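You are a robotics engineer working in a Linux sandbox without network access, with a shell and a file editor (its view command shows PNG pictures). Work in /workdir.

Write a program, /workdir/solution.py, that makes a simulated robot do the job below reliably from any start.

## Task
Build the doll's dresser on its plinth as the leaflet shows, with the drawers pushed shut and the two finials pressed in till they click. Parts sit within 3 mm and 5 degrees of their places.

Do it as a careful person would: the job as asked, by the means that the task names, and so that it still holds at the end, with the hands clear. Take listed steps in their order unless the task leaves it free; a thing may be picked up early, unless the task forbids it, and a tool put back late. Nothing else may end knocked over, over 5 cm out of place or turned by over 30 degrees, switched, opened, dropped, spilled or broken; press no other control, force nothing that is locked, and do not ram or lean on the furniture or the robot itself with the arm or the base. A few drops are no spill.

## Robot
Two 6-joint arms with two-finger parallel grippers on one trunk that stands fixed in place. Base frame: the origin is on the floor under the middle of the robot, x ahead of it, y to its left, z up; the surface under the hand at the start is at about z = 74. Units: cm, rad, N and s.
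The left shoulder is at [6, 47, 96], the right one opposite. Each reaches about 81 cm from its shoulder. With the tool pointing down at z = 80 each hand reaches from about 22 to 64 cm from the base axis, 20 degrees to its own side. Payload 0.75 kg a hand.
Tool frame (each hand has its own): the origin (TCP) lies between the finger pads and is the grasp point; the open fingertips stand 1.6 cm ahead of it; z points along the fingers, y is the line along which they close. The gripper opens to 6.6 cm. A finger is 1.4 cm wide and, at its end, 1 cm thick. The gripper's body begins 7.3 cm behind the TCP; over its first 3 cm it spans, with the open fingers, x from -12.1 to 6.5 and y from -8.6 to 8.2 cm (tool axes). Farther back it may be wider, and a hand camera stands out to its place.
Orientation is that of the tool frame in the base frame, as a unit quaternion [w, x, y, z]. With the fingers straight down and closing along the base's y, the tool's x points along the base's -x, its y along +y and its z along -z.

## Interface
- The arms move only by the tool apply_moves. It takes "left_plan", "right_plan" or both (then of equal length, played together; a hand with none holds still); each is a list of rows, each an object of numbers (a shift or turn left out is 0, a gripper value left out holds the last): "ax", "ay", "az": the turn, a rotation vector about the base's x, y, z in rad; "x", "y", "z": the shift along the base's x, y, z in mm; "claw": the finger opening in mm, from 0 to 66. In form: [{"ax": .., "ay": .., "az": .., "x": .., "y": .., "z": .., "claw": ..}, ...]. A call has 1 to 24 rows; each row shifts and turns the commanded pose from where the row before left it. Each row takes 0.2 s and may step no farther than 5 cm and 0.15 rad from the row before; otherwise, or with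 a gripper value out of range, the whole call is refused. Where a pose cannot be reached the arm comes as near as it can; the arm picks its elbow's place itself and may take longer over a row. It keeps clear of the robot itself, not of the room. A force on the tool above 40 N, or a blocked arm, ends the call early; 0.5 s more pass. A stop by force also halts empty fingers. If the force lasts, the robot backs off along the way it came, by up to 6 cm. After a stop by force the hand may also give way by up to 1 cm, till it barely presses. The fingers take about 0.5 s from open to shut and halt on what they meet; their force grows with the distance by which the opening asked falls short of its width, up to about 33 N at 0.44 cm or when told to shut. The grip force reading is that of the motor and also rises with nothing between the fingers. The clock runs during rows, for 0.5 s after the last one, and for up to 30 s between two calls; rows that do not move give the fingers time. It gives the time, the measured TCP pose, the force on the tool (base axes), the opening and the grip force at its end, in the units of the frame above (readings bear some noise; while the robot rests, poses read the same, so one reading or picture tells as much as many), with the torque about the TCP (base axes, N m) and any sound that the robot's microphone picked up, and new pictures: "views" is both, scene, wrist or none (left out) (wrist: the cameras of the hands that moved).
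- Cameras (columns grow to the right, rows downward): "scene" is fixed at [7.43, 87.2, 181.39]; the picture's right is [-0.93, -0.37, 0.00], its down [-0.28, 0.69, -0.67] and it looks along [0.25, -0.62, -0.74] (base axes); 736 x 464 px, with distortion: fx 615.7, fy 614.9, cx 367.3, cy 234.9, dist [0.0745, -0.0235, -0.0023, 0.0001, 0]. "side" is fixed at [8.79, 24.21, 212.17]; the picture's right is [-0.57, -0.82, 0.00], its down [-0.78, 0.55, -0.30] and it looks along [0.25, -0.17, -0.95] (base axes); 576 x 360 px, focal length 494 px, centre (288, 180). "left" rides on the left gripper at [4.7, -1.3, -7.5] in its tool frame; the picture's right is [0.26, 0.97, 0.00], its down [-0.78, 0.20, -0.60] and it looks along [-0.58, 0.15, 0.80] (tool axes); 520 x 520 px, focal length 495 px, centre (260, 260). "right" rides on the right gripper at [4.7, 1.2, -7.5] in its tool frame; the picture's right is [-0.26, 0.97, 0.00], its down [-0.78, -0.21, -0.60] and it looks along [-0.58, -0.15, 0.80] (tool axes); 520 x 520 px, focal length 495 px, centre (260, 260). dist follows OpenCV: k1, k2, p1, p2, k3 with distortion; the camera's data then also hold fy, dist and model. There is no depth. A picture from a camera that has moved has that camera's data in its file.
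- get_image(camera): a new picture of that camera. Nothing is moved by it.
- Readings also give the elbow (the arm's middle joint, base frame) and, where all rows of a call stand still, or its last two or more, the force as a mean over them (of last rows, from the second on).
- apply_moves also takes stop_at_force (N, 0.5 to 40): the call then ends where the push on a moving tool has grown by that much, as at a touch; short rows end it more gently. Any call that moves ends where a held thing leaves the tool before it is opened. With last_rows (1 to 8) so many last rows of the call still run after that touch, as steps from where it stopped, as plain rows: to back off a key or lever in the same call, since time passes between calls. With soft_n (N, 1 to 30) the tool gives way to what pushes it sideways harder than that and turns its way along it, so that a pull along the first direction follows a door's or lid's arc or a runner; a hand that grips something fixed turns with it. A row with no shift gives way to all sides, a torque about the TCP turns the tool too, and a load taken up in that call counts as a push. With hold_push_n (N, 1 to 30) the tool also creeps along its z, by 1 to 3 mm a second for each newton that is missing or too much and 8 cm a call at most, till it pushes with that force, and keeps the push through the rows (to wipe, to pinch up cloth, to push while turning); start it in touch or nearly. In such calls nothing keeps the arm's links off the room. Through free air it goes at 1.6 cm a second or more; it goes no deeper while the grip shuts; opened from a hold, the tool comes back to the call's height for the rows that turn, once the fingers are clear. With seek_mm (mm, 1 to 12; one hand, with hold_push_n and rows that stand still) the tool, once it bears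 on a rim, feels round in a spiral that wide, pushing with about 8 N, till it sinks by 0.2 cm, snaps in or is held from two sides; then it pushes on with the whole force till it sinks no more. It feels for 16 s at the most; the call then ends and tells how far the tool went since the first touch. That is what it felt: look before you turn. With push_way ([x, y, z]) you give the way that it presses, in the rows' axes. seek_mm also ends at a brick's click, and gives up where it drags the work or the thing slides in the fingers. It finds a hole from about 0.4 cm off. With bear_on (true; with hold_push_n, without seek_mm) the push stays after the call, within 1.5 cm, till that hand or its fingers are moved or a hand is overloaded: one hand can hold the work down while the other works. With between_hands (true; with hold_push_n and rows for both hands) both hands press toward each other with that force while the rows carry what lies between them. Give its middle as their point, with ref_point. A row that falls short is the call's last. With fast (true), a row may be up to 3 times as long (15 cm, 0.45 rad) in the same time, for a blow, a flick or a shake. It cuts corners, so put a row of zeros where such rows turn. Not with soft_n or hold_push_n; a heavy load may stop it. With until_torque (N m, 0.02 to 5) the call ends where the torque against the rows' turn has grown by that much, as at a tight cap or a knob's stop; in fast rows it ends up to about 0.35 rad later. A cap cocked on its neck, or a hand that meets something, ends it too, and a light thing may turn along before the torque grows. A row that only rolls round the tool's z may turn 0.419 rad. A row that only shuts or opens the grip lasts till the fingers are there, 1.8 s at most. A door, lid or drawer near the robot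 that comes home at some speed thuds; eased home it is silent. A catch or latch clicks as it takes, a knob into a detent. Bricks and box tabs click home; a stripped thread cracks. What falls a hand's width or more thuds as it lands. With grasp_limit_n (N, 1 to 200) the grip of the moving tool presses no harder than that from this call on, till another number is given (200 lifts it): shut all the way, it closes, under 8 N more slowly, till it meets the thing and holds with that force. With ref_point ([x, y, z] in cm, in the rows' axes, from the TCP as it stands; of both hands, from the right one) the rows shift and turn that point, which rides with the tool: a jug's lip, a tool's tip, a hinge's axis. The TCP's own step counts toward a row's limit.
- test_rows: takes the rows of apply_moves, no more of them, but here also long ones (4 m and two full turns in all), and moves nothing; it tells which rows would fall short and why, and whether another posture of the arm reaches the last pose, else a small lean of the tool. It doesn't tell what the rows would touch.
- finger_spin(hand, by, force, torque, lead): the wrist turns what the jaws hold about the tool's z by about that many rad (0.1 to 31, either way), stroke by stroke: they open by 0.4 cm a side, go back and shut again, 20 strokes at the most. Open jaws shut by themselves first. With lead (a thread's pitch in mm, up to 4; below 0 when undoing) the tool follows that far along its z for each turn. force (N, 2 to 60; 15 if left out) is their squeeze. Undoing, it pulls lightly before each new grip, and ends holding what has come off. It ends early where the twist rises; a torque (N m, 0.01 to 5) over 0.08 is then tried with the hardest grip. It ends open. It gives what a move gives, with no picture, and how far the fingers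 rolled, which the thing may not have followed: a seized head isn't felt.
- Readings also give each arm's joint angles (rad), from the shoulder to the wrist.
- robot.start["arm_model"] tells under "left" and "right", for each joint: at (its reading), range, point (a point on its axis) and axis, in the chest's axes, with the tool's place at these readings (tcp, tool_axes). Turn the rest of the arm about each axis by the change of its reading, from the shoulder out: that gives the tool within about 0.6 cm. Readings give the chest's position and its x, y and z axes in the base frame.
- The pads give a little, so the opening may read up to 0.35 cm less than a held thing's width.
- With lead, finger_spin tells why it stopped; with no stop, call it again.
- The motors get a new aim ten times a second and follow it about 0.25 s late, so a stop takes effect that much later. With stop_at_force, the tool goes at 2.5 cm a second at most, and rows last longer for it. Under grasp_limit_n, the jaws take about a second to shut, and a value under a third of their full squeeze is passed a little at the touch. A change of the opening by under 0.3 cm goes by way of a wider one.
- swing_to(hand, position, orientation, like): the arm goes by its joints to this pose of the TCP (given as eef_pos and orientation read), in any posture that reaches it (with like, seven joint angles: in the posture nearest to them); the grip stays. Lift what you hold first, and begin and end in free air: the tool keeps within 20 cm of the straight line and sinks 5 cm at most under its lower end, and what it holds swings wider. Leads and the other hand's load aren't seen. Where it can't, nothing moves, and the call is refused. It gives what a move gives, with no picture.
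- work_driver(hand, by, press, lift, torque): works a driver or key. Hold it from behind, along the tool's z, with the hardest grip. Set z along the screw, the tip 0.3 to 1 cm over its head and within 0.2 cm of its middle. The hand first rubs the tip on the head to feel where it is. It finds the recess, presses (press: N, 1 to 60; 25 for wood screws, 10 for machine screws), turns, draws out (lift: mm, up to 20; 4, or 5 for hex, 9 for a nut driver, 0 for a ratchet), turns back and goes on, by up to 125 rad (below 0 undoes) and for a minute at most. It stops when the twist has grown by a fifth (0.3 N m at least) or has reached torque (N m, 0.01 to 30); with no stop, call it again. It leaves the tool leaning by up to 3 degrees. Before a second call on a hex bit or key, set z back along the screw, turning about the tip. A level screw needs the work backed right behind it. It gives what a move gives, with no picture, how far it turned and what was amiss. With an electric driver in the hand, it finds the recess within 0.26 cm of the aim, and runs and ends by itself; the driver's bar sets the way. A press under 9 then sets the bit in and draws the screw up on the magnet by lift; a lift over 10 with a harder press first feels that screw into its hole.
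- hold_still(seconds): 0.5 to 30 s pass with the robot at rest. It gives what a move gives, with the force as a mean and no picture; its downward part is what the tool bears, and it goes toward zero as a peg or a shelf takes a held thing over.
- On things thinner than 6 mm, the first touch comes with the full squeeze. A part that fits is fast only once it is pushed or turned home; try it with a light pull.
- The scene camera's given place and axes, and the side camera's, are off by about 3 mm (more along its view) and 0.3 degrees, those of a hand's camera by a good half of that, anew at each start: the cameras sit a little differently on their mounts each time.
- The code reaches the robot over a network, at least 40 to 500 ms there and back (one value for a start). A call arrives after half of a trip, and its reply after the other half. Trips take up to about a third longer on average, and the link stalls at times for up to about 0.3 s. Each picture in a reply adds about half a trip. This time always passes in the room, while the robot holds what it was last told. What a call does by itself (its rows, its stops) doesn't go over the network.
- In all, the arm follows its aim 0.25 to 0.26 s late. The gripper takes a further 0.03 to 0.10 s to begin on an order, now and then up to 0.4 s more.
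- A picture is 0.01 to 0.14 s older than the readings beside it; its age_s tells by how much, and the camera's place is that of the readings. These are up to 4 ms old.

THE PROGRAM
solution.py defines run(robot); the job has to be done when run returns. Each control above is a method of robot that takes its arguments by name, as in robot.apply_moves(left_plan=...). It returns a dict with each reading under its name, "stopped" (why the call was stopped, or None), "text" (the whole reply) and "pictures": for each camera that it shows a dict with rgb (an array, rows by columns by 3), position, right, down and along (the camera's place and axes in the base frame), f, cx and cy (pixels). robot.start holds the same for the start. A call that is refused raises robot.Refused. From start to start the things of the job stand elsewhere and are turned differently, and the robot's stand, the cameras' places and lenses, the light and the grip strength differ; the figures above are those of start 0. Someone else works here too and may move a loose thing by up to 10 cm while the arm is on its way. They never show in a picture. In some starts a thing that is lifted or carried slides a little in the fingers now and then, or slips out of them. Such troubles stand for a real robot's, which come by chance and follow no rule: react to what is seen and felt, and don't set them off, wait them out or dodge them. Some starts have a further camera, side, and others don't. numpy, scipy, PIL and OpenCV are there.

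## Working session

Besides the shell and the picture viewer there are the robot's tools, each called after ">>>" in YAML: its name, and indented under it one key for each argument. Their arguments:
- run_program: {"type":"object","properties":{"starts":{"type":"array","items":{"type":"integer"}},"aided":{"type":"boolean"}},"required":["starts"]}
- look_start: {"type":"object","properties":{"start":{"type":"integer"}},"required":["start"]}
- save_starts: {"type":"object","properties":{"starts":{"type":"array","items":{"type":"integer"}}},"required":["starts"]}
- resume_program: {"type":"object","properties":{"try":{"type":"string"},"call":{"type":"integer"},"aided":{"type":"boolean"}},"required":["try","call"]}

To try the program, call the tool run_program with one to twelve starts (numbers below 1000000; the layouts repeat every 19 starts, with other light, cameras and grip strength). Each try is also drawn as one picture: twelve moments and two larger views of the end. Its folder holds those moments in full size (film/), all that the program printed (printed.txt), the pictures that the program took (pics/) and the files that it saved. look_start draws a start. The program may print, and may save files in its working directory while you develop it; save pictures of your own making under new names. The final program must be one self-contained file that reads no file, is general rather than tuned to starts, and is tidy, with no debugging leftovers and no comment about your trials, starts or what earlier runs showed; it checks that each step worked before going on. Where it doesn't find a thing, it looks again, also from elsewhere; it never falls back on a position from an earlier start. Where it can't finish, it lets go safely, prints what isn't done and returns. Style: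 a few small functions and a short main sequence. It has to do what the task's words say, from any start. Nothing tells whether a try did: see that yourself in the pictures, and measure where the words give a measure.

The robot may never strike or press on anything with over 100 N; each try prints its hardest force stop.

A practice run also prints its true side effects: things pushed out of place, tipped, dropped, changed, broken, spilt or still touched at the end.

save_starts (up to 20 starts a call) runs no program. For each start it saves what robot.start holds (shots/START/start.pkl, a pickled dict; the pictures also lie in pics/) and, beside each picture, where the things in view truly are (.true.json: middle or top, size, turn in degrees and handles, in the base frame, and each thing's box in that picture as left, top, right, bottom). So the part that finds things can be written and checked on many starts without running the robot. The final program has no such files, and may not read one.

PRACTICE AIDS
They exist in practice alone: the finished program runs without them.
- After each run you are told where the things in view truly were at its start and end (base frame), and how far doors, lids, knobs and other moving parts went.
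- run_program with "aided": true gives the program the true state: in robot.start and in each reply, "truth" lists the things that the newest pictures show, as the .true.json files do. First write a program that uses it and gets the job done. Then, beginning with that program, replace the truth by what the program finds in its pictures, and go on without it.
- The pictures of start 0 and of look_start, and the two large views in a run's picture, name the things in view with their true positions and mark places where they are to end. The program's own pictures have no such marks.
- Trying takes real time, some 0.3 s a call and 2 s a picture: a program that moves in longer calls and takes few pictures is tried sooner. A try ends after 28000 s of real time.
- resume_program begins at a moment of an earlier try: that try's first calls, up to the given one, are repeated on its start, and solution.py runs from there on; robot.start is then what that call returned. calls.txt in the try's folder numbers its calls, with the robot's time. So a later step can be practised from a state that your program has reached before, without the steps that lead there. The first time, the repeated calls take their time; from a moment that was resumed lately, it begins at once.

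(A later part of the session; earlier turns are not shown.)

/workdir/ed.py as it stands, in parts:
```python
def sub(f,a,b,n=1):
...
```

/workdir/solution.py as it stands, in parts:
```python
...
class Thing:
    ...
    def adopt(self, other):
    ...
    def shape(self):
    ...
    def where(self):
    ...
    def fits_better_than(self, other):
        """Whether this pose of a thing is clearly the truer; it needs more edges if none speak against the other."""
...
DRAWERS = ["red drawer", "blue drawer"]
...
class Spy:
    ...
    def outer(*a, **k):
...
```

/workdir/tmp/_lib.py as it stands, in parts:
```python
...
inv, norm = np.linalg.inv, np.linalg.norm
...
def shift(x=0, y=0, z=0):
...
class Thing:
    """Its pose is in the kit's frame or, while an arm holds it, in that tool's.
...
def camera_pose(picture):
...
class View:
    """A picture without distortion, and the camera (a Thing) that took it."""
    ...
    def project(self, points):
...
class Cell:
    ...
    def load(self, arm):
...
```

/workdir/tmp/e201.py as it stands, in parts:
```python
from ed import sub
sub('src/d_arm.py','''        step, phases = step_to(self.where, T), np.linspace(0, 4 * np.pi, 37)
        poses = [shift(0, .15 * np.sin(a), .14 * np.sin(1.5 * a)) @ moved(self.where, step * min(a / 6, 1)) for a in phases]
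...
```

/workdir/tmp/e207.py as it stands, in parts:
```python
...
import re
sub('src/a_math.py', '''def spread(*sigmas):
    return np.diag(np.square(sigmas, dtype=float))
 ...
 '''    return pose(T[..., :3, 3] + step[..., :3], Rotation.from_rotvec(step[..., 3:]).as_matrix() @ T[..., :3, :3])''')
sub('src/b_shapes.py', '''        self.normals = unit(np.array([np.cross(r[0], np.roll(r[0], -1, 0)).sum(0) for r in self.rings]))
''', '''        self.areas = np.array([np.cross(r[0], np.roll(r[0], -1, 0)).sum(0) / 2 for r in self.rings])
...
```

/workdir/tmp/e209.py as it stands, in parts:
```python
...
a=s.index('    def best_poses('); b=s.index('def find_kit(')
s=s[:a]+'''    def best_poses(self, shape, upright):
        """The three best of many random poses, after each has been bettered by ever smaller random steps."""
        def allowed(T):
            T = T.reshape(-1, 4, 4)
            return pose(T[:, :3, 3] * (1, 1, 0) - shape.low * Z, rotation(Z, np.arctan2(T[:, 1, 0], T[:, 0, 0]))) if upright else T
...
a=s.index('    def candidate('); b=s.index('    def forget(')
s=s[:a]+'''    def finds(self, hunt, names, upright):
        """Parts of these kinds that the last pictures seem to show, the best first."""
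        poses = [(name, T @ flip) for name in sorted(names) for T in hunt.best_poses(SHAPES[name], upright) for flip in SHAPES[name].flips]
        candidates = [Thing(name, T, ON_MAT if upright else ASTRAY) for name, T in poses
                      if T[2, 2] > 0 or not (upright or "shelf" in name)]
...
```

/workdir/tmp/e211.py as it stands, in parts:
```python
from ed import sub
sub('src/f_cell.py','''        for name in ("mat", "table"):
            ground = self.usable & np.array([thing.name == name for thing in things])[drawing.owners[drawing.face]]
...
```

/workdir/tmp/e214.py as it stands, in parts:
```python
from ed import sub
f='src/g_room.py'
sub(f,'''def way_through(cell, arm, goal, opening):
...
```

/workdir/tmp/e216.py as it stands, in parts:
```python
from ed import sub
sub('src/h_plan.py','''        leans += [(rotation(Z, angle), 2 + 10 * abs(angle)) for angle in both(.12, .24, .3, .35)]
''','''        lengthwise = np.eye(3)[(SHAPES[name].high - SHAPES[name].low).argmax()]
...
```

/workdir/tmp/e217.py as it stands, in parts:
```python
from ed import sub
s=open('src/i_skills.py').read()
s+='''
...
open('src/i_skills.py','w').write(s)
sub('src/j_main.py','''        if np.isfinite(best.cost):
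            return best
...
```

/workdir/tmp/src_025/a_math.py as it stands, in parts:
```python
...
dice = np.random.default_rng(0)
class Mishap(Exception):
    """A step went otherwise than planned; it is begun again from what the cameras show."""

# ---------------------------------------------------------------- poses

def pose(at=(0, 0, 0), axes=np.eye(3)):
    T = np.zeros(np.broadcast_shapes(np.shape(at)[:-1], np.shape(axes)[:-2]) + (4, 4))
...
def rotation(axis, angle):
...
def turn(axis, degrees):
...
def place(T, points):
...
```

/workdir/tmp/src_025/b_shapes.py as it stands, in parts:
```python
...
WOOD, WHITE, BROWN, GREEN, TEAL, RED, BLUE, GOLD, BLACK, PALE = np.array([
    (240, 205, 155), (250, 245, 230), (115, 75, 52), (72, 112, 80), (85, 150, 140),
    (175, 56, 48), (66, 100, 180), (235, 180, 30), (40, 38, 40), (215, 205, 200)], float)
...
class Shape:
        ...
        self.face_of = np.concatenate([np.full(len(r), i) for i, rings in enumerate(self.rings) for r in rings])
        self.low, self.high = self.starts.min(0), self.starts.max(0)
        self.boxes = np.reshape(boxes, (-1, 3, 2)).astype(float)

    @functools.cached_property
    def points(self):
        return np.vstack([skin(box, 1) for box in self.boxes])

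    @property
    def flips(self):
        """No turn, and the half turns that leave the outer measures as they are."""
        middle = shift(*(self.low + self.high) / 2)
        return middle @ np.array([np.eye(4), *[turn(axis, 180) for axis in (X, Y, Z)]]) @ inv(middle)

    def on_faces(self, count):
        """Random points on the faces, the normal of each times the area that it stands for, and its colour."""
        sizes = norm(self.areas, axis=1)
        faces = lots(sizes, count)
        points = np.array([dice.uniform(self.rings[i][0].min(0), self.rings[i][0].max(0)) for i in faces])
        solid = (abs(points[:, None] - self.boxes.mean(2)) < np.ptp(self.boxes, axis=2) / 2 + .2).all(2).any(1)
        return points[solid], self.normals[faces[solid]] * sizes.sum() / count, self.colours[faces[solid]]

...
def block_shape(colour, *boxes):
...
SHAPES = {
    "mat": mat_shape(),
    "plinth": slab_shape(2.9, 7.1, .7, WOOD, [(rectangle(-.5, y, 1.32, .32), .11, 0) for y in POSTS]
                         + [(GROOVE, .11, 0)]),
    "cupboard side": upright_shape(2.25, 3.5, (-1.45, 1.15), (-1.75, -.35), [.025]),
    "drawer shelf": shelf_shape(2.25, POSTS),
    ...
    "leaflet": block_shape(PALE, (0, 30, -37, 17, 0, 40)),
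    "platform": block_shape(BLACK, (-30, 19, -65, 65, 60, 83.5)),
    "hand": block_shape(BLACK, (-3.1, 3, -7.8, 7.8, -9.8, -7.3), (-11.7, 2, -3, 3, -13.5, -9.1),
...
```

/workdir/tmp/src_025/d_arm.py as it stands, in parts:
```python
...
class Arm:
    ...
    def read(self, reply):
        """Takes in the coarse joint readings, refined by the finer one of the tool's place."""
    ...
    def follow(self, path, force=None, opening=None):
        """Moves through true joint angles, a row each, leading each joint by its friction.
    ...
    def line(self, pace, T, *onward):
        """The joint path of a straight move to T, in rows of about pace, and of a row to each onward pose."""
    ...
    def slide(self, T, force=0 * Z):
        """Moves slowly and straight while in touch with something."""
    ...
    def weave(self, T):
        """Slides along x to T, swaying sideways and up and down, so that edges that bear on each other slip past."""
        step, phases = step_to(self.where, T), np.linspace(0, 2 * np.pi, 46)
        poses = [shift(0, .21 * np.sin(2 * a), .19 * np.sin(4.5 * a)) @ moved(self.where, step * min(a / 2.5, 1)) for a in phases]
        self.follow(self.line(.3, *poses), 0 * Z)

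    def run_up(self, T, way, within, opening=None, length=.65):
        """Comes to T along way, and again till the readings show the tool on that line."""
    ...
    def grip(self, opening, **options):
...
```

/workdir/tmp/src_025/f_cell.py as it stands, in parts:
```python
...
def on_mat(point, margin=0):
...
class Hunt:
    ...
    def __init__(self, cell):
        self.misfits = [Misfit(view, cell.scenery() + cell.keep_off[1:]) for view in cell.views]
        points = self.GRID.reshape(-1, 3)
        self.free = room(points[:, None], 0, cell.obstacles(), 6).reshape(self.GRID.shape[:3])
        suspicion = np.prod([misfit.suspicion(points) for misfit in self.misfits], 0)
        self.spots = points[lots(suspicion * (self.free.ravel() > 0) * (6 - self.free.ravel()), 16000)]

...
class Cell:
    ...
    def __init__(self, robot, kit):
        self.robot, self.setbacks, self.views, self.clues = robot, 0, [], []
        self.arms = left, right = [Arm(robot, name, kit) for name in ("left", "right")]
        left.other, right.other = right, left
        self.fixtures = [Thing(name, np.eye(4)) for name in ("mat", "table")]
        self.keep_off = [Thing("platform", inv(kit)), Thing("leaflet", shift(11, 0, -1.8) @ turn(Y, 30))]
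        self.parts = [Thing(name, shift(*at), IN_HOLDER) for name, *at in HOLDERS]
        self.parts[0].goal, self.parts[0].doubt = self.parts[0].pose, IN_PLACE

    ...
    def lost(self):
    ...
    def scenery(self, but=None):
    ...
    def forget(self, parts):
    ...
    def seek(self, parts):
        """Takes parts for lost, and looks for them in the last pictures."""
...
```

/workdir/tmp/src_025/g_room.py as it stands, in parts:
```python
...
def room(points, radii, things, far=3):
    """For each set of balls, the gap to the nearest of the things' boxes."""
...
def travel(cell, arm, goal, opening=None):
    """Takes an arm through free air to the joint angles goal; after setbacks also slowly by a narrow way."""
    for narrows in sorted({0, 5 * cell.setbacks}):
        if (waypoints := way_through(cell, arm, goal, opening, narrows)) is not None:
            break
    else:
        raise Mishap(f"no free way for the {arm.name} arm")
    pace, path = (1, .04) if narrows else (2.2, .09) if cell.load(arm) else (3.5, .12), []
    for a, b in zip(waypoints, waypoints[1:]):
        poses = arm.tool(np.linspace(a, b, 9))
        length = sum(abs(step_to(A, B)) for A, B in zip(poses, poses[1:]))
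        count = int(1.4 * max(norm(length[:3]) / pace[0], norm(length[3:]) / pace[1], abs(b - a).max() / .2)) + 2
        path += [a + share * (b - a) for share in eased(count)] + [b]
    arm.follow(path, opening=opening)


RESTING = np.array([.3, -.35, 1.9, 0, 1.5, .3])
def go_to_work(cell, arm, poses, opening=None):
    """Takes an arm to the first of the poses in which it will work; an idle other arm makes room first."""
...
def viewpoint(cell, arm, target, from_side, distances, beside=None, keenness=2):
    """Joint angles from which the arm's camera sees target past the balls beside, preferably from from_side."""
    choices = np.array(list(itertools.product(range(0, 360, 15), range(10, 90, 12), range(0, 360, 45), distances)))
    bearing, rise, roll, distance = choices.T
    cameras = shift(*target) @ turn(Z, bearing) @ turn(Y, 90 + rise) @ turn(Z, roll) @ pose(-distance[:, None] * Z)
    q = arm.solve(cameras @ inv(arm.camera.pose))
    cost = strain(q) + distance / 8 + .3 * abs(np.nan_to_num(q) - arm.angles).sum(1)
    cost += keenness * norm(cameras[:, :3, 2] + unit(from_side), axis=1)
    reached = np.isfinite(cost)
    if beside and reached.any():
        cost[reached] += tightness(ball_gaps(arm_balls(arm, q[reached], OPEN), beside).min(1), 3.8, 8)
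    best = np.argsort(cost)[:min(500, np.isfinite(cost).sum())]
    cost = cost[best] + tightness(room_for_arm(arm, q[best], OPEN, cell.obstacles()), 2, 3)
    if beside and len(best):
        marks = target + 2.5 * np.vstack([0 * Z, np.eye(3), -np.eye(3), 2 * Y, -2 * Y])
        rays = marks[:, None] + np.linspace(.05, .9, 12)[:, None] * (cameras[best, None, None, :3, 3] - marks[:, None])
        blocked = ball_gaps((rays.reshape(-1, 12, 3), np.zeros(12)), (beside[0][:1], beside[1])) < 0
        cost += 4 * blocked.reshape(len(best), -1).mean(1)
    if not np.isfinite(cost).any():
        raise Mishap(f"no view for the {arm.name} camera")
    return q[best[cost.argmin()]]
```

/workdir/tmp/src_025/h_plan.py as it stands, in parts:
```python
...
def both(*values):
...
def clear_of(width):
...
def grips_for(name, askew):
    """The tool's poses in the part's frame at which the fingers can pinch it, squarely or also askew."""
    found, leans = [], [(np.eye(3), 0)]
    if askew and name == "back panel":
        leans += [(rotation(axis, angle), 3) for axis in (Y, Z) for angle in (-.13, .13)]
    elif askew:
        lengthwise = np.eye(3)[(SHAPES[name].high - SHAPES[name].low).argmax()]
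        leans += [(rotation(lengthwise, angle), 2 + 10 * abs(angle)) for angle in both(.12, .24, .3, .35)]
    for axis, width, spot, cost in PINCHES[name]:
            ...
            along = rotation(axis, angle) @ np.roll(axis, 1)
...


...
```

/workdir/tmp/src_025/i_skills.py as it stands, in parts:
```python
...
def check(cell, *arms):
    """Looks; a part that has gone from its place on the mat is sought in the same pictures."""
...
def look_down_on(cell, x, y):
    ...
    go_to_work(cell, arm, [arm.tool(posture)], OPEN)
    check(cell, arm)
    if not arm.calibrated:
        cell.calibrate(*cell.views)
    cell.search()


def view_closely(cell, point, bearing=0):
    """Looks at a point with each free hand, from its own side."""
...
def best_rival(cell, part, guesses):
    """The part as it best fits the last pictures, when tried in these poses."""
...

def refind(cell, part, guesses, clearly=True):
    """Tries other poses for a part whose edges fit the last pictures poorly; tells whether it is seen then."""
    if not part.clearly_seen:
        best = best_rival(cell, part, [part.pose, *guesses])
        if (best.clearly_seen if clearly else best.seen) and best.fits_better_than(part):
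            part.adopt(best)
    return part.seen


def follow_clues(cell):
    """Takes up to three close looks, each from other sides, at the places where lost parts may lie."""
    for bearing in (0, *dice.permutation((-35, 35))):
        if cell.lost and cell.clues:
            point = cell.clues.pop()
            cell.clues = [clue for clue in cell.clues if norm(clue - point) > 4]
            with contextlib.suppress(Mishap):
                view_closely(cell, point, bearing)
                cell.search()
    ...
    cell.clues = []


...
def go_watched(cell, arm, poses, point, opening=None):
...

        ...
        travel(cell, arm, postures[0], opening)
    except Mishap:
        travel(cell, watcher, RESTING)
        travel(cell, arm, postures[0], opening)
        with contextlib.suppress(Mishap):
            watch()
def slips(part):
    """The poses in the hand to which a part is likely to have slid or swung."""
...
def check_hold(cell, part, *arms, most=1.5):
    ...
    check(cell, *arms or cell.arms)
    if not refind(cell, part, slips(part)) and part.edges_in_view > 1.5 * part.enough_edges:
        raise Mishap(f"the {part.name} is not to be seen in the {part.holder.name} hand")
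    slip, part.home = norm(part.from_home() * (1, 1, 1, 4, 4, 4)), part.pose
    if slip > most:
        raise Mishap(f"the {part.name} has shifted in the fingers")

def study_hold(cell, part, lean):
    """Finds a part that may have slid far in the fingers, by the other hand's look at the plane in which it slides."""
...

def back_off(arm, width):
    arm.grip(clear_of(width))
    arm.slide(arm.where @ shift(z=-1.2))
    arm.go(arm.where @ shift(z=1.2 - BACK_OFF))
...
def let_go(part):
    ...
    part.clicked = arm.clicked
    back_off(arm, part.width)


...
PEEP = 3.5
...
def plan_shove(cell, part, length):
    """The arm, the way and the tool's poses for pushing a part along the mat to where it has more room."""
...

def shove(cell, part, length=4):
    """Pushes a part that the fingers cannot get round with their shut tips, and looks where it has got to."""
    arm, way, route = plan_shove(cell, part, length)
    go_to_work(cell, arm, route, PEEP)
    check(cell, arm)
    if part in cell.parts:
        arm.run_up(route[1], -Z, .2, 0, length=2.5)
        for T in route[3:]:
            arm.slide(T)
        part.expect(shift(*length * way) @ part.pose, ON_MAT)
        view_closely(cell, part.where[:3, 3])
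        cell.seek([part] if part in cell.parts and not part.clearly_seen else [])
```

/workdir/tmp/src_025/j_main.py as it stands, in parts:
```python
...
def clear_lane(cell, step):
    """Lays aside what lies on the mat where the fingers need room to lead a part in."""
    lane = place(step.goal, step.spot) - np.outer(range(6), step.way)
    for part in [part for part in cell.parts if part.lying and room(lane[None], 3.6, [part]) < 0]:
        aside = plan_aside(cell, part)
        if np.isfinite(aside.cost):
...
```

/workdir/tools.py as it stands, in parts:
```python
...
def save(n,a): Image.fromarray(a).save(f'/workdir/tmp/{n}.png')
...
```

```bash
cd /workdir && export OMP_NUM_THREADS=1 OPENBLAS_NUM_THREADS=1 && cat > tmp/t122.py <<'E'
import sys,glob; sys.path.insert(0,'/workdir')
from show import *
OFF={0:(0,0),2:(-5,-5),5:(-5,-5),6:(5,10),15:(0,5),4:(-5,10),10:(-5,-5)}
rows=[]
for y in (55,58,61):
  ims=[]
  for s in (2,5,15,10):
    st=pickle.load(open(f'shots/{s}/start.pkl','rb')); p=st['pictures']['scene']
    kit=shift(54+OFF[s][0],7.5+OFF[s][1],76.5)
    v=View(p,Thing('camera',inv(kit)@camera_pose(p)))
    zs,xs=np.mgrid[35:-15:-.2,-20:50:.2]
    g=np.stack([xs,0*xs+y,zs],-1)
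    im=cv2.remap(v.rgb,np.float32(v.project(g)),None,cv2.INTER_LINEAR)
    for k in range(0,350,50): im[:,k]=im[:,k]//2+100
    for k in range(25,250,50): im[k]=im[k]//2+100
    ims.append(im)
  rows.append(np.hstack(ims))
Image=__import__('PIL.Image').Image
Image.fromarray(np.vstack(rows)).save('tmp/a.png')
E
python3 tmp/t122.py
```

```text
(no output)
```

View /workdir/tmp/a.png

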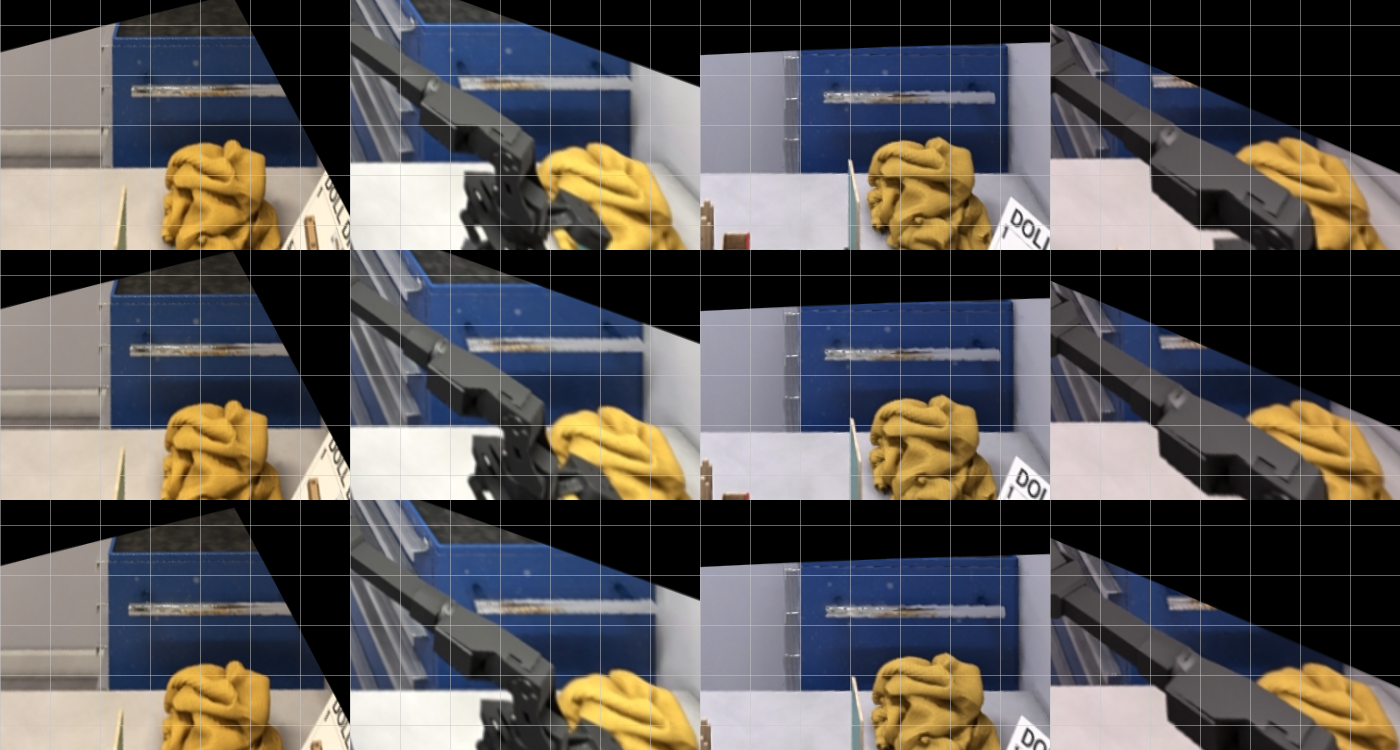

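```bash
cd /workdir && cat > tmp/e219.py <<'E'
from ed import sub
# A: lengthwise check
sub('src/b_shapes.py','''    @property
    def flips(self):''','''    @property
    def lengthwise(self):
        return np.eye(3)[(self.high - self.low).argmax()]

    @property
    def flips(self):''')
sub('src/h_plan.py','''        lengthwise = np.eye(3)[(SHAPES[name].high - SHAPES[name].low).argmax()]
        leans += [(rotation(lengthwise, angle), 2 + 10 * abs(angle)) for angle in both(.12, .24, .3, .35)]''',
'''        leans += [(rotation(SHAPES[name].lengthwise, angle), 2 + 10 * abs(angle)) for angle in both(.12, .24, .3, .35)]''')
sub('src/i_skills.py','''def refind(cell, part, guesses, clearly=True):
    """Tries other poses for a part whose edges fit the last pictures poorly; tells whether it is seen then."""
    if not part.clearly_seen:
        best = best_rival(cell, part, [part.pose, *guesses])
        if (best.clearly_seen if clearly else best.seen) and best.fits_better_than(part):
            part.adopt(best)
    return part.seen
''','''def refind(cell, part, guesses, clearly=True):
    """Tries other poses for a part whose edges fit the last pictures poorly; tells whether it is seen then."""
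    if not part.clearly_seen:
        best = best_rival(cell, part, [part.pose, *guesses])
        if (best.clearly_seen if clearly else best.seen) and best.fits_better_than(part):
            part.adopt(best)
    return part.seen


def check_ends(cell, part):
    """Tries a long part farther along its own length, where only the edges at its ends tell the difference."""
    if part.name not in ("finial", *DRAWERS) and part.edges_found < .9 * part.edges_in_view:
        best = best_rival(cell, part, [part.pose @ shift(*far * part.shape.lengthwise) for far in both(.5, 1, 1.6)])
        if best.clearly_seen and best.fits_better_than(part):
            part.adopt(best)
''')
sub('src/i_skills.py','''    if not refind(cell, part, slips(part)) and part.edges_in_view > 1.5 * part.enough_edges:
''','''    refind(cell, part, slips(part))
    check_ends(cell, part)
    if not part.seen and part.edges_in_view > 1.5 * part.enough_edges:
''')
sub('src/i_skills.py','''            check(cell, arm)
            cell.seek([part] if part in cell.parts and not part.seen else [])
        if part not in cell.parts or''','''            check_lying(cell, part, arm)
        if part not in cell.parts or''')
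sub('src/i_skills.py','''def study_hold(cell, part, lean):''','''def check_lying(cell, part, arm):
    """Finds how a part lies before a hand; if it is not there, it counts as lost."""
    check(cell, arm)
    if part in cell.parts:
        check_ends(cell, part)
        part.home = part.pose if part.lying else part.home
        cell.seek([] if part.seen else [part])


def study_hold(cell, part, lean):''')
# B: weave in thirds
sub('src/d_arm.py','''        """Slides along x to T, swaying sideways and up and down, so that edges that bear on each other slip past."""
''','''        """Slides along x to T, swaying sideways and up and down, so that edges that bear on each other slip past.
        It leaves off if the hand climbs."""
''')
sub('src/d_arm.py','''        self.follow(self.line(.3, *poses), 0 * Z)
''','''        for piece in np.array_split(poses, 3):
            self.follow(self.line(.3, *piece), 0 * Z)
            if self.where[2, 3] > piece[-1, 2, 3] + .35:
                return
''')
# C: rise off the cornice
sub('src/i_skills.py','''def back_off(arm, width):
    arm.grip(clear_of(width))
''','''def back_off(arm, width, rise=0):
    """Opens the fingers and draws them back; where they may rest on something, they rise off it first."""
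    arm.grip(clear_of(width))
    if rise:
        arm.slide(shift(z=rise) @ arm.where)
''')
sub('src/i_skills.py','''    back_off(arm, part.width)
''','''    back_off(arm, part.width, .3 * (part.name == "finial"))
''')
# D: planning failures apart from stops
sub('src/a_math.py','''

# ---------------------------------------------------------------- poses''','''

class NoWay(Mishap):
    """An arm has not moved, since it finds no place or no way there."""


# ---------------------------------------------------------------- poses''')
sub('src/g_room.py','raise Mishap(f"no free way','raise NoWay(f"no free way')
sub('src/g_room.py','raise Mishap(f"no view','raise NoWay(f"no view')
sub('src/i_skills.py','''    except Mishap:
        travel(cell, watcher, RESTING)
        travel(cell, arm, postures[0], opening)
        with contextlib.suppress(Mishap):''','''    except NoWay:
        travel(cell, watcher, RESTING)
        travel(cell, arm, postures[0], opening)
        with contextlib.suppress(NoWay):''')
s=open('/workdir/src/i_skills.py').read()
s=s[:s.index('def shove(')]+'''def shove(cell, part, length=4):
    """Pushes a part that the fingers cannot get round with their shut tips, if a look from elsewhere bears out
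    how it lies. Either way it has to be found anew."""
    view_closely(cell, part.where[:3, 3], dice.choice((-35, 35)))
    if part in cell.parts and part.clearly_seen:
        arm, way, route = plan_shove(cell, part, length)
        go_to_work(cell, arm, route, PEEP)
        check(cell, arm)
        arm.run_up(route[1], -Z, .2, 0, length=2.5)
        for T in route[3:]:
            arm.slide(T)
        part.pose = shift(*length * way) @ part.pose
    cell.forget([part] if part in cell.parts else [])
'''
open('/workdir/src/i_skills.py','w').write(s)
# E: clutter
sub('src/b_shapes.py','''    "platform":''','''    "clutter": block_shape(PALE, (12.5, 33, 35, 59, -2, 7.5), (-7, 40, 59, 100, -2, 26)),
    "platform":''')
sub('src/f_cell.py','''        self.keep_off = [Thing("platform", inv(kit)), Thing("leaflet", shift(11, 0, -1.8) @ turn(Y, 30))]''',
'''        self.leaflet = Thing("leaflet", shift(11, 0, -1.8) @ turn(Y, 30))
        self.keep_off = [Thing("platform", inv(kit)), Thing("clutter", np.eye(4)), self.leaflet]''')
sub('src/f_cell.py','cell.scenery() + cell.keep_off[1:]','cell.scenery() + cell.keep_off[-1:]')
sub('src/f_cell.py','''        self.leaflet = Thing("leaflet", shift(11, 0, -1.8) @ turn(Y, 30))
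        self.keep_off = [Thing("platform", inv(kit)), Thing("clutter", np.eye(4)), self.leaflet]''',
'''        self.keep_off = [Thing("platform", inv(kit)), Thing("clutter", np.eye(4)),
                         Thing("leaflet", shift(11, 0, -1.8) @ turn(Y, 30))]''')
sub('src/i_skills.py','''    for bearing in (0, *dice.permutation((-35, 35))):
        if cell.lost and cell.clues:
''','''    for bearing in (0, *dice.permutation((-35, 35))):
        cell.clues = [clue for clue in cell.clues if on_mat(clue, 6)]
        if cell.lost and cell.clues:
''')
sub('src/i_skills.py','''            with contextlib.suppress(Mishap):
                view_closely(cell, point, bearing)''','''            with contextlib.suppress(NoWay):
                view_closely(cell, point, bearing)''')
# F: the part's own room
sub('src/j_main.py','''    """Lays aside what lies on the mat where the fingers need room to lead a part in."""
    lane = place(step.goal, step.spot) - np.outer(range(6), step.way)
    for part in [part for part in cell.parts if part.lying and room(lane[None], 3.6, [part]) < 0]:
''','''    """Lays aside what lies where a part belongs, or where the fingers need room to lead it in."""
    lane, body = place(step.goal, step.spot) - np.outer(range(6), step.way), place(step.goal, SHAPES[step.name].points)
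    lying = [part for part in cell.parts if part.lying]
    for part in [part for part in lying if min(room(lane[None], 3.6, [part]), room(body[None], .3, [part])) < 0]:
''')
E
PYTHONPATH=. python3 tmp/e219.py && python3 build.py && python3 -c "import ast;ast.parse(open('solution.py').read())" && grep -n "weave\|r move\|l move" runs/024_start102/log.txt | sed -n 1,5p | cut -c1-150; ./f.sh 025_start124 0 9999 150 | grep -n -B6 -A6 "miss [^ ]* [^ ]* +[5-9]\.[0-9]|" | head -60
```

```text
2219 lines
11:[11 47s]        r move +0.4 +17.4 -14.3 miss -0.1 -0.5 +0.8|+0.2 -0.2 +0.2 F [-8.9, -13.0, 3.2] open 5.49/0.1 
12:[12 49s]        r move +0.1 +12.6 -9.6 miss +1.2 -0.1 +0.2|+0.2 -0.3 +0.0 F [-9.7, -14.1, 3.8] open 5.49/0.0 
13:[14 54s]        r move +0.0 -0.0 +33.0 miss +0.0 +0.2 -0.9|+0.0 +0.0 +0.1 F [1.4, 1.6, -7.1] open 4.4/28.2 
18:[20 70s]        r move -1.0 -2.6 -9.3 miss -0.1 +0.4 +0.7|+0.2 -0.0 +0.0 F [1.7, 1.7, 4.6] open 4.4/27.3 
19:[21 72s]        r move +0.1 -0.4 -9.2 miss -0.3 -0.2 -1.3|-0.1 +0.6 -0.0 F [-11.7, -5.5, 4.7] open 4.4/28.5 
217-233 l move +0.1 -0.7 -0.5 miss -1.0 -0.2 -0.1|+0.2 +0.1 -0.0 o 2.29/32.8 
218-234 l move +9.5 +0.2 +0.1 miss +0.2 +0.1 +0.0|+0.1 +0.3 +0.1 o 2.29/33.6 
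219-236 look42 l -0.1 -0.6 +0.1|-0.0 +0.0 -0.1 r -0.3 +0.2 -0.1|-0.0 -0.0 +0.1 all 972/1065
220-236 ps 166/195 togo 1.87 off -19.3 -0.0 +0.5|-0.3 +0.3 -0.1 T -0.7 +0.0 +0.0 yaw 0 tilt 1
221-236 pass_gate 1.2
222-237 l move +3.2 -0.1 -0.0 miss -0.2 +0.4 +0.6|+0.1 -0.1 -0.1 o 2.29/33.1 
223:239 l move +8.7 -0.4 -0.6 miss +0.1 -1.5 +9.1|-0.6 -0.6 -0.0 o 2.29/33.4 
224-241 look43 l -0.6 -0.5 -0.3|+0.0 +0.0 +0.1 r +0.3 +0.2 +0.2|+0.0 -0.1 -0.0 all 708/902 MISSED rs 33/163
225-241 ps 115/139 togo 0.94 off -8.1 -1.3 +9.3|-0.6 -0.5 +0.0 T +0.1 +0.3 +0.2 yaw 0 tilt 0
226-241 mate rs [ 0.8 -6.2 13.4] 33/163 off +1.5 -0.8 +0.1|+0.9 +0.8 +0.0 T +0.5 -0.2 +7.9 yaw 1 tilt 12
227:242 l move -10.5 +1.2 -8.8 miss -0.7 -1.0 +6.8|-0.5 -0.4 -0.2 o 2.29/33.5 
228-244 look44 l +0.6 +0.0 +0.0|-0.0 -0.1 +0.0 r -0.1 +0.0 -0.1|+0.0 -0.0 +0.0 all 859/1104 MISSED finial 0/22 MISSED rs 7/144
229-244 ps 159/194 togo 1.82 off -18.7 -1.4 +7.3|-0.4 -0.5 -0.2 T -0.3 +0.4 +0.2 yaw 0 tilt 0
230:245 l move +2.8 +1.1 -7.0 miss -2.1 -2.9 +6.7|-0.6 -0.3 -0.4 o 2.29/32.8 
231:246 l move +2.1 +2.9 -6.7 miss -0.7 -3.7 +6.4|-0.7 -0.4 -0.1 o 2.29/32.8 
232-246 MISHAP in pass_gate the left arm does not get there
233-246 MISHAP in fit_in the left arm does not get there
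234-246 PRINT Trying again: the left arm does not get there.
235-246 recover 
236-248 l move -19.3 +0.0 +0.0 miss +1.6 +0.7 -1.1|-0.1 +0.1 +0.1 o 2.29/32.7 
237-249 l move -0.0 -0.0 +0.0 miss +0.5 -0.6 +0.5|-0.2 -0.2 +0.0 o 2.29/33.2 
--
603-541 mate cs [-0.35 6.2 4.9 ] 50/63 off +0.2 -2.4 -0.1|+2.8 +0.3 +0.2 T +0.3 -0.6 +0.1 yaw 0 tilt 3
604-542 l move -0.8 +0.3 -2.5 miss +1.5 +1.5 +1.9|-0.2 +0.4 +0.4 o 2.27/33.0 
605-543 l move -1.5 -1.5 -1.9 miss +0.8 -0.9 +2.0|-0.1 -0.4 -0.1 o 2.27/32.7 
606-544 l move -0.8 +0.9 -2.0 miss +0.7 +0.9 +1.9|-0.1 +0.4 +0.3 o 2.27/32.8 
607-545 l move -0.7 -0.9 -1.9 miss +0.5 -1.0 +1.8|-0.2 -0.5 -0.3 o 2.27/33.1 
608-546 l move -0.5 +1.0 -1.8 miss +0.4 +0.5 +1.8|-0.1 -0.2 +0.2 o 2.27/33.5 
609:547 l move -0.4 -0.5 -10.3 miss +1.1 -1.3 +9.6|-0.9 -0.2 +0.3 o 2.27/33.0 
610-549 look107 l -0.2 +0.0 +0.3|-0.0 -0.0 -0.1 r -0.2 +0.0 +0.0|-0.0 +0.0 +0.0 all 964/1242
611-549 rs 196/253 togo 1.41 off +2.0 +0.1 +14.3|-1.0 -0.2 +0.2 T +0.0 -1.1 +0.7 yaw 1 tilt 1
612-549 mate cs [-0.35 6.2 4.9 ] 45/60 off +0.3 -4.0 -0.1|+4.6 +0.2 +0.0 T +0.2 -1.0 +0.1 yaw 0 tilt 6
613-549 mate worktop [0. 0. 8.9] 203/368 off +0.4 -1.6 +0.2|-0.1 -0.4 -0.2 T -0.4 -7.4 -0.2 yaw 0 tilt 1
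614-550 l move -0.9 +1.3 +1.0 miss +0.6 +0.8 +0.2|+0.3 -0.4 -0.1 o 2.27/33.1 
615-552 look108 l +0.1 +0.1 -0.4|+0.1 +0.0 +0.0 r +0.0 +0.0 +0.0|-0.0 -0.0 +0.0 all 1019/1229
--
618-552 mate worktop [0. 0. 8.9] 256/352 off -0.1 -1.8 +0.2|-0.2 -0.4 -0.4 T +0.1 -4.2 -0.2 yaw -1 tilt 0
619-553 l move -1.8 -4.9 -2.4 miss +2.4 +2.0 +1.8|-0.1 -0.0 +0.3 o 2.27/32.8 
620-554 l move -2.4 -2.0 -1.8 miss +2.0 +1.7 +1.7|-0.4 -0.3 +0.4 o 2.27/32.9 
621-555 l move -2.0 -1.7 -1.7 miss +2.2 +0.8 +1.5|+0.0 -0.1 +0.1 o 2.27/32.8 
622-556 l move -2.2 -0.8 -1.5 miss +0.7 +0.8 +1.4|-0.3 -0.1 +0.1 o 2.27/33.0 
623-557 l move -0.7 -0.8 -1.4 miss +1.2 -0.6 +1.6|-0.0 +0.1 +0.2 o 2.27/33.1 
624:558 l move -1.2 +0.6 -10.1 miss +1.9 -1.6 +9.5|-0.9 -0.6 +0.1 o 2.27/33.3 
625-560 look109 l -0.2 -0.1 +0.2|-0.1 +0.1 +0.0 r -0.1 -0.0 +0.1|-0.0 +0.0 -0.0 all 896/1283 MISSED cs 16/51
626-560 rs 191/257 togo 1.41 off +1.7 -4.3 +14.1|-1.1 -0.5 +0.0 T -0.7 -0.7 -0.1 yaw 1 tilt 2
627-560 mate cs [-0.35 6.2 4.9 ] 16/51 off +0.3 -3.4 +0.1|+1.1 +0.2 +0.1 T +0.2 -3.6 -0.1 yaw 0 tilt 9
628-560 mate worktop [0. 0. 8.9] 213/453 off +0.9 +2.2 +0.2|-0.2 -0.6 -0.2 T +0.1 -15.2 -0.2 yaw 0 tilt 1
629-561 l move -1.8 +1.7 +1.1 miss +0.7 +1.9 -0.1|+0.6 -0.7 -0.1 o 2.27/33.0 
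630-563 look110 l +0.2 +0.2 -0.1|+0.0 -0.0 +0.0 r +0.1 -0.0 +0.1|+0.0 -0.0 -0.0 all 983/1238
--
656-582 mate cs [-0.35 6.2 4.9 ] 75/88 off +0.2 -3.3 -0.1|+4.2 +0.2 -0.0 T +0.3 -0.7 +0.1 yaw 0 tilt 4
657-583 l move -0.8 -0.9 -2.8 miss +1.4 +0.8 +2.3|-0.1 +0.0 +0.3 o 2.27/33.3 
658-584 l move -1.4 -0.8 -2.3 miss +1.7 +0.5 +1.9|-0.3 -0.0 +0.1 o 2.27/33.3 
659-585 l move -1.7 -0.5 -1.9 miss +1.0 +0.9 +2.0|-0.1 -0.5 +0.2 o 2.27/33.4 
660-586 l move -1.0 -0.9 -2.0 miss +1.6 -0.1 +2.1|-0.1 -0.2 +0.1 o 2.27/32.3 
661-587 l move -1.6 +0.1 -2.1 miss +1.2 -0.1 +2.0|-0.3 +0.0 +0.4 o 2.27/32.9 
662:588 l move -1.2 +0.1 -10.5 miss +1.8 -1.4 +9.9|-1.2 -0.4 +0.4 o 2.27/33.2 
663-590 look115 l -0.0 -0.1 +0.3|-0.0 -0.0 +0.0 r -0.1 -0.1 +0.2|-0.0 +0.0 -0.0 all 960/1324
664-590 rs 204/258 togo 1.44 off +3.0 -2.3 +14.2|-1.1 -0.5 +0.4 T +0.0 -0.7 +0.8 yaw 1 tilt 1
665-590 mate cs [-0.35 6.2 4.9 ] 59/69 off +0.3 -5.3 -0.1|+6.9 +0.3 -0.1 T +0.2 -0.7 +0.1 yaw 0 tilt 7
```

```bash
cd /workdir && cat > tmp/e220.py <<'E'
from ed import sub
sub('src/i_skills.py','''    """Tries a long part farther along its own length, where only the edges at its ends tell the difference."""
    if part.name not in ("finial", *DRAWERS) and part.edges_found < .9 * part.edges_in_view:
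        best = best_rival(cell, part, [part.pose @ shift(*far * part.shape.lengthwise) for far in both(.5, 1, 1.6)])
        if best.clearly_seen and best.fits_better_than(part):
            part.adopt(best)
''','''    """Tries a long part farther along its own length, which only its ends would show; tells whether it lies so."""
    if part.name in ("finial", *DRAWERS) or part.edges_found >= .9 * part.edges_in_view:
        return False
    best = best_rival(cell, part, [part.pose @ shift(*far * part.shape.lengthwise) for far in both(.5, 1, 1.6)])
    if truer := best.clearly_seen and best.fits_better_than(part):
        part.adopt(best)
    return truer
''')
sub('src/i_skills.py','''        check_ends(cell, part)
        part.home = part.pose if part.lying else part.home
''','''        if check_ends(cell, part):
            part.home = part.pose
''')
E
PYTHONPATH=. python3 tmp/e220.py && python3 build.py && awk 'length>120{print FILENAME":"FNR": "$0}' src/*.py
```

```text
2221 lines
src/b_shapes.py:160:     knob = turned_on_lathe([(-2.85, .45), (-2.8, .56), (-2.68, .64), (-2.3, .64), (-2.18, .5), (-2.18, .3), (-1.6, .3)], WOOD)
src/c_things.py:98:     *[Step("plate shelf", shift(.8, 0, z), X, "rack side", [2.4, 1.2], (-1.2, 0, 0), 0, .65, .07) for z in (12.15, 14.95)],
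src/d_arm.py:193:         poses = [shift(0, .21 * np.sin(2 * a), .19 * np.sin(4.5 * a)) @ moved(self.where, step * min(a / 2.5, 1)) for a in phases]
src/e_vision.py:185:     slope = np.c_[edges.normal, -(edges.normal * local[:, :2]).sum(1) / local[:, 2]] * view.f / local[:, 2:] @ C[:3, :3].T
src/f_cell.py:96:         return np.maximum(explained, 0) * np.exp(-4 * np.maximum(-gaps, 0).mean(1) - .3 * np.maximum(gaps.min(1) - .3, 0))
src/f_cell.py:102:             return pose(T[:, :3, 3] * (1, 1, 0) - shape.low * Z, rotation(Z, np.arctan2(T[:, 1, 0], T[:, 0, 0]))) if upright else T
src/f_cell.py:112:             poses = allowed(np.hstack([poses[:, None] @ shape.flips, moved(poses.repeat(26, 0), steps).reshape(kept, 26, 4, 4)]))
src/f_cell.py:117:             if all(abs(step_to(T @ flip, other) * (1, 1, 1, 5, 5, 5)).max() > .7 for other in best for flip in shape.flips):
src/f_cell.py:136:         fits = cv2.matchTemplate(green, np.float32((beyond < 0) - 1. * ((beyond > 0) & (beyond < 3))).reshape(168, 168), cv2.TM_CCORR)
src/f_cell.py:179:         return self.fixtures + [part for part in self.parts if part is not but] + [p for arm in self.arms for p in arm.parts()]
src/f_cell.py:195:         for arm, doubt in zip(self.arms, fit(views, self.scenery(), self.arms + self.parts, together=self.sway()).doubts):
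src/f_cell.py:248:         poses = [(name, T @ flip) for name in sorted(names) for T in hunt.best_poses(SHAPES[name], upright) for flip in SHAPES[name].flips]
src/g_room.py:29:     balls = [shoulder + k * (elbow - shoulder) for k in (.35, .55, .8, 1)] + [elbow + k * (wrist - elbow) for k in np.arange(1, 7) / 7]
src/g_room.py:100:         found = np.minimum(room_for_arm(arm, q, opening, things), ball_gaps(arm_balls(arm, q, opening, load), in_the_way)[:, 0] - 1.4)
src/g_room.py:116:     lifts += [turn(Z, way) @ shift(out, 0, up) @ turn(Z, -way) for way in range(0, 360, 60) for out, up in ((2, 4), (4, 10))]
src/g_room.py:117:     near = [arm.solve(np.array([lift @ T for lift in lifts] + [T @ shift(z=-k) for k in (3, 7)])) for T in arm.tool(ends)]
src/h_plan.py:26:     **dict.fromkeys(DRAWERS, pinch(Y, 5.5, (-1.2, -.7, .6), [0], (-.3, .5)) + pinch(X, 4.5, [.65], both(1.9), (-.3, .5), .5)),
src/h_plan.py:94:     visits = [(at @ shift(z=-BACK_OFF), np.maximum(opening, clear_of(width))), (at @ shift(z=-1.5), clear_of(width)), (at, clear_of(width))]
src/h_plan.py:98:     cost[tried] = strain(q).max(0) + looking_up + arm.dislike(at) + np.where(np.ptp(np.nan_to_num(q), axis=0).max(1) < 1.5, 0, np.inf)
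src/h_plan.py:129:     balls = [hand_balls(arm, grips.tool[which], clear_of(grips.width[which])) for arm, which in ((giver, given), (taker, taken))]
src/h_plan.py:155:         onward = min((berth_costs(arm, part.name, berth, grips, things, downward & np.isfinite(to_go[arm])) + to_go[arm]).min()
src/h_plan.py:199:             spots = free_spots(cell, part, lambda at: -.15 * np.max([norm(at - arm.base[:3, 3], axis=1) for arm in cell.arms], 0))
src/h_plan.py:211:     spots = [*free_spots(cell, part, lambda at: np.minimum(abs(at[:, 1]), norm(at - part.where[:3, 3], axis=1)).clip(0, 16) / 2)]
src/h_plan.py:216:         choices.append((32 - 20 * min(room(place(T, part.shape.points)[None], 0, cell.obstacles(but=part))[0], .6), Berth(T, -Z, 3.5)))
src/i_skills.py:230:     visits = [(arm, arm.solve(poses @ tool @ shift(z=-back))) for arm, tool in zip((giver, leg.arm), tools) for back in (0, BACK_OFF)]
src/i_skills.py:232:     cost += sum(np.maximum((poses @ tool @ arm.camera.pose)[:, 2, 2] + .4, 0) for arm, tool in zip((giver, leg.arm), tools))
src/i_skills.py:293:     return max((point + off - place(part.where @ inv(step.goal), point)) @ step.way for point, off in joints(cell, step))
src/i_skills.py:320:         refind(cell, mate, [heel @ turn(Y, angle) @ inv(heel) @ mate.goal for angle in (3, 6, 9, 12, 15)], clearly=False)
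src/i_skills.py:343:         aside = offset + step.high * Z + (farther * sight + dice.normal(0, .025 * min(attempt, 3), 3)) * (1 - abs(step.way))
src/i_skills.py:365:     stops = [stop for stop in stops if np.isfinite(strain(arm.solve(tool_for(part, step, stop))))][:1] + [step.gates[0] + 1.2]
src/i_skills.py:409:         cost[fine] += tightness(room_for_arm(arm, end[fine], 0, cell.obstacles(but=part) + [Thing(part.name, step.goal)]), .2, .5)
src/i_skills.py:428:     stops = [(-1.5, 3, PEEP, [part]), (-1.5, 0, 0, [part]), (length / 3, 0, 0, []), (length - .4, 0, 0, []), (length - 1.5, 3, 0, [])]
src/j_main.py:16:         options = [plan(cell, part, step, askew) if part.name == step.name else plan_aside(cell, part) for part in parts]
```

```bash
cd /workdir && export OMP_NUM_THREADS=1 OPENBLAS_NUM_THREADS=1 && sed -n 1,200p fake.py | cut -c1-170; cat lib.py | head -12; cat build.py
```

```text
"""fake.py START [drop=K] [first=I]: runs the logged build on a purely kinematic stand-in (catches exceptions)"""
import os,sys,shutil; os.environ['OMP_NUM_THREADS']='1'; os.environ['OPENBLAS_NUM_THREADS']='1'
sys.path.insert(0,'/workdir')
import build as _b
from tools import load,truth
ARGS=dict(a.split('=') for a in sys.argv[2:]); S=int(sys.argv[1])
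START,TRUTH=load(S),truth(S)
src=_b.source(['/workdir/dev/log.py']+['/workdir/dev/drop.py']*('kind' in ARGS)); f=f'/workdir/tmp/_fake{S}.py'; open(f,'w').write(src)
out=f'/workdir/runs/fake{S}_start{S}'; shutil.rmtree(out,ignore_errors=True); os.makedirs(out); os.chdir(out)
exec(compile(src,f,'exec'))
cv2.setNumThreads(1); FRICTION*=0; SAG_BY_LEVER*=0; STIFFNESS*=30
OFF={0:(0,0),8:(0,0),11:(0,0),1:(-5,0),3:(0,5),15:(0,5),17:(0,5),4:(-5,10),6:(5,10),7:(0,-5),16:(0,-5),18:(5,0)}
o=OFF.get(S%19,(-5,-5)); O=np.array([54+o[0],7.5+o[1],76.5])
class Sim:
    class Refused(Exception): pass
    def __init__(s):
        s.start=START; s.kit=shift(*O); s.w=Cell(s,s.kit); s.t=0; s.grips=0; s.moves=0
        for t in TRUTH:
            if 'doll' in t['name']: s.w.parts.append(Thing(t['name'].replace('doll ',''),shift(*(np.array(t['centre'])-O+(0,0,.03)))@turn(Z,t['yaw']+90),ON_MAT))
        s.cmd={a.name:a.where for a in s.w.arms}; s.also={}
    def reply(s,extra=''):
        r=dict(t=s.t,stopped=None,text='t: 0'+extra)
        for a in s.w.arms:
            r.update({a.name+'_joint angles':np.insert(a.reading,2,0).round(3),a.name+'_eef_pos':place(s.kit,a.where[:3,3]).round(2),a.name+'_opening':round(a.opening,2),
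        return r
    def put(s,a):
        q=a.solve(s.cmd[a.name])
        if not np.isfinite(q).all():
            old=JOINT_STOPS.copy(); JOINT_STOPS[:]+=[[-.2],[.2]]; q=a.solve(s.cmd[a.name]); JOINT_STOPS[:]=old
        a.reading=q+1.0*a.sag(q); a.where=a.tool(a.reading)
    def near(s,p):
        for step in STEPS:
            d=step_to(p.where,step.goal)[:3]
            if step.name==p.name and norm(np.cross(d,step.way))<.6 and -9<d@step.way<step.gates[0]: return step,d@step.way
        return None,0
    def fall(s,p,wild=False):
        step,d=s.near(p); T=p.where
        if step and not wild: p.expect(shift(-d*step.way[0])@step.goal,ON_MAT); return
        rests=list(resting_poses(p.shape,1)); R=max(rests,key=lambda R:np.trace(R[:3,:3].T@T[:3,:3]))
        p.expect(shift(*T[:2,3],0)@R,ON_MAT)
    def swing_to(s,hand,position,orientation,like):
        s.cmd[hand]=inv(s.kit)@pose(position,Rotation.from_quat(np.roll(orientation,-1)).as_matrix()); s.put(s.arm(hand)); return s.reply()
    def arm(s,n): return s.w.arms[n=='right']
    def apply_moves(s,grasp_limit_n=None,**k):
        (key,rows),=k.items(); a=s.arm(key[:-5]); extra=''; assert 1<=len(rows)<=24
        for r in rows:
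            st=np.array([r.get(c,0) for c in ('x','y','z','ax','ay','az')])/(10,10,10,1,1,1); assert norm(st[:3])<=5 and norm(st[3:])<=.15
            s.cmd[a.name]=moved(s.cmd[a.name],st); s.put(a); s.t+=.2; p=s.w.load(a)
            if p:
                step,d=s.near(p)
                if step and d<0:
                    if d<-.03 and p.name=='finial': extra='\nheard: snap'
                    a.reading=a.solve(shift(*step.way*d)@a.where); a.where=a.tool(a.reading)
            if 'claw' in r:
                c=r['claw']/10; assert 0<=c<=6.6
                if c>a.opening+.05:
                    s.also.pop(a.name,None)
                    if p and s.also: b=a.other; p.expect(inv(b.where)@p.where,GRIPPED,b); s.also={}
                    elif p: s.fall(p)
                    a.opening=c
                elif not p and a.name not in s.also:
                    was,a.opening=a.opening,c
                    for p in s.w.parts[1:] if c==0 and was>.3 else ():
                        if room(place(a.where,[PAD])[None],0,[p])[0]<.35 or 'drawer' in p.name and norm(place(a.where,PAD)-p.where[:3,3])<2.5:
                            L=place(inv(a.where)@p.where,p.shape.points); L=L[(abs(L[:,0])<1)&(abs(L[:,2]-1.)<1)]
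                            a.opening=(1.4 if p.name=='finial' else np.ptp(L[:,1]))-.1; s.grips+=1; s.moves=0
                            if p.holder: s.also[a.name]=1
                            else: p.expect(inv(a.where)@p.where,GRIPPED,a)
            if a.opening==0:
                for p in s.w.parts:
                    step,d=s.near(p)
                    if step and not p.holder:
                        tips=place(a.where,FINGERTIPS); gap=place(p.where,step.spot)-tips[(tips@step.way).argmax()]
                        if norm(np.cross(gap,step.way))<1.3 and -.5<gap@step.way<0: p.expect(shift(*step.way*min(d,-gap@step.way))@p.where,ON_MAT)
        s.moves+=1; s.t+=.7
        if str(s.grips) in ARGS.get('drop','').split(',') and s.moves==3 and s.w.load(a): say('FAKE DROP',s.w.load(a).name,s.w.load(a).where[:3,3]); p=s.w.load(a); p.expe
        return s.reply(extra)
    def get_image(s,camera):
        if camera in('scene','side'): return dict(s.reply(),pictures=START['pictures'])
        a=s.arm(camera); pic=dict(rgb=np.zeros((1040,1040,3),np.uint8),f=990,cx=520,cy=520)
        d=draw(View(pic,a.camera),s.w.scenery()); rgb=cv2.resize(np.nan_to_num(d.colours,nan=170).astype(np.uint8)[d.face],(520,520),interpolation=cv2.INTER_AREA)
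        return dict(t=s.t,stopped=None,text='',pictures={camera:dict(rgb=rgb,f=495,cx=260,cy=260)})
if 'kind' in ARGS: KIND=int(ARGS['kind'])
if 'steps' in ARGS: STEPS[:]=[STEPS[int(k)] for k in ARGS['steps'].split(',')]
run(Sim())
import build as _b
open('/workdir/tmp/_lib.py','w').write(_b.source())
exec(compile(_b.source(),'/workdir/tmp/_lib.py','exec'))
from tools import load,truth,save,sheet,hcat,up
import pickle,time,sys
np.set_printoptions(linewidth=200,suppress=True,precision=2)
OFF={0:(0,0),8:(0,0),11:(0,0),1:(-5,0),3:(0,5),15:(0,5),17:(0,5),4:(-5,10),6:(5,10),7:(0,-5),16:(0,-5),18:(5,0)}
def origin(s):
    o=OFF.get(s%19,(-5,-5)); return np.array([54+o[0],7.5+o[1],76.5])
class Fake:
    class Refused(Exception): pass
    def __init__(s,start): s.start=start
"""build.py [dev-file ...]: concatenates src/*.py (and dev files) into solution.py"""
import glob,sys
def source(extra=()):
    parts=[open(f).read().strip('\n') for f in sorted(glob.glob('/workdir/src/*.py'))+list(extra)]
    return '\n\n\n'.join(parts)+'\n'
if __name__=='__main__':
    s=source(sys.argv[1:]); open('/workdir/solution.py','w').write(s); print(len(s.splitlines()),'lines')
```

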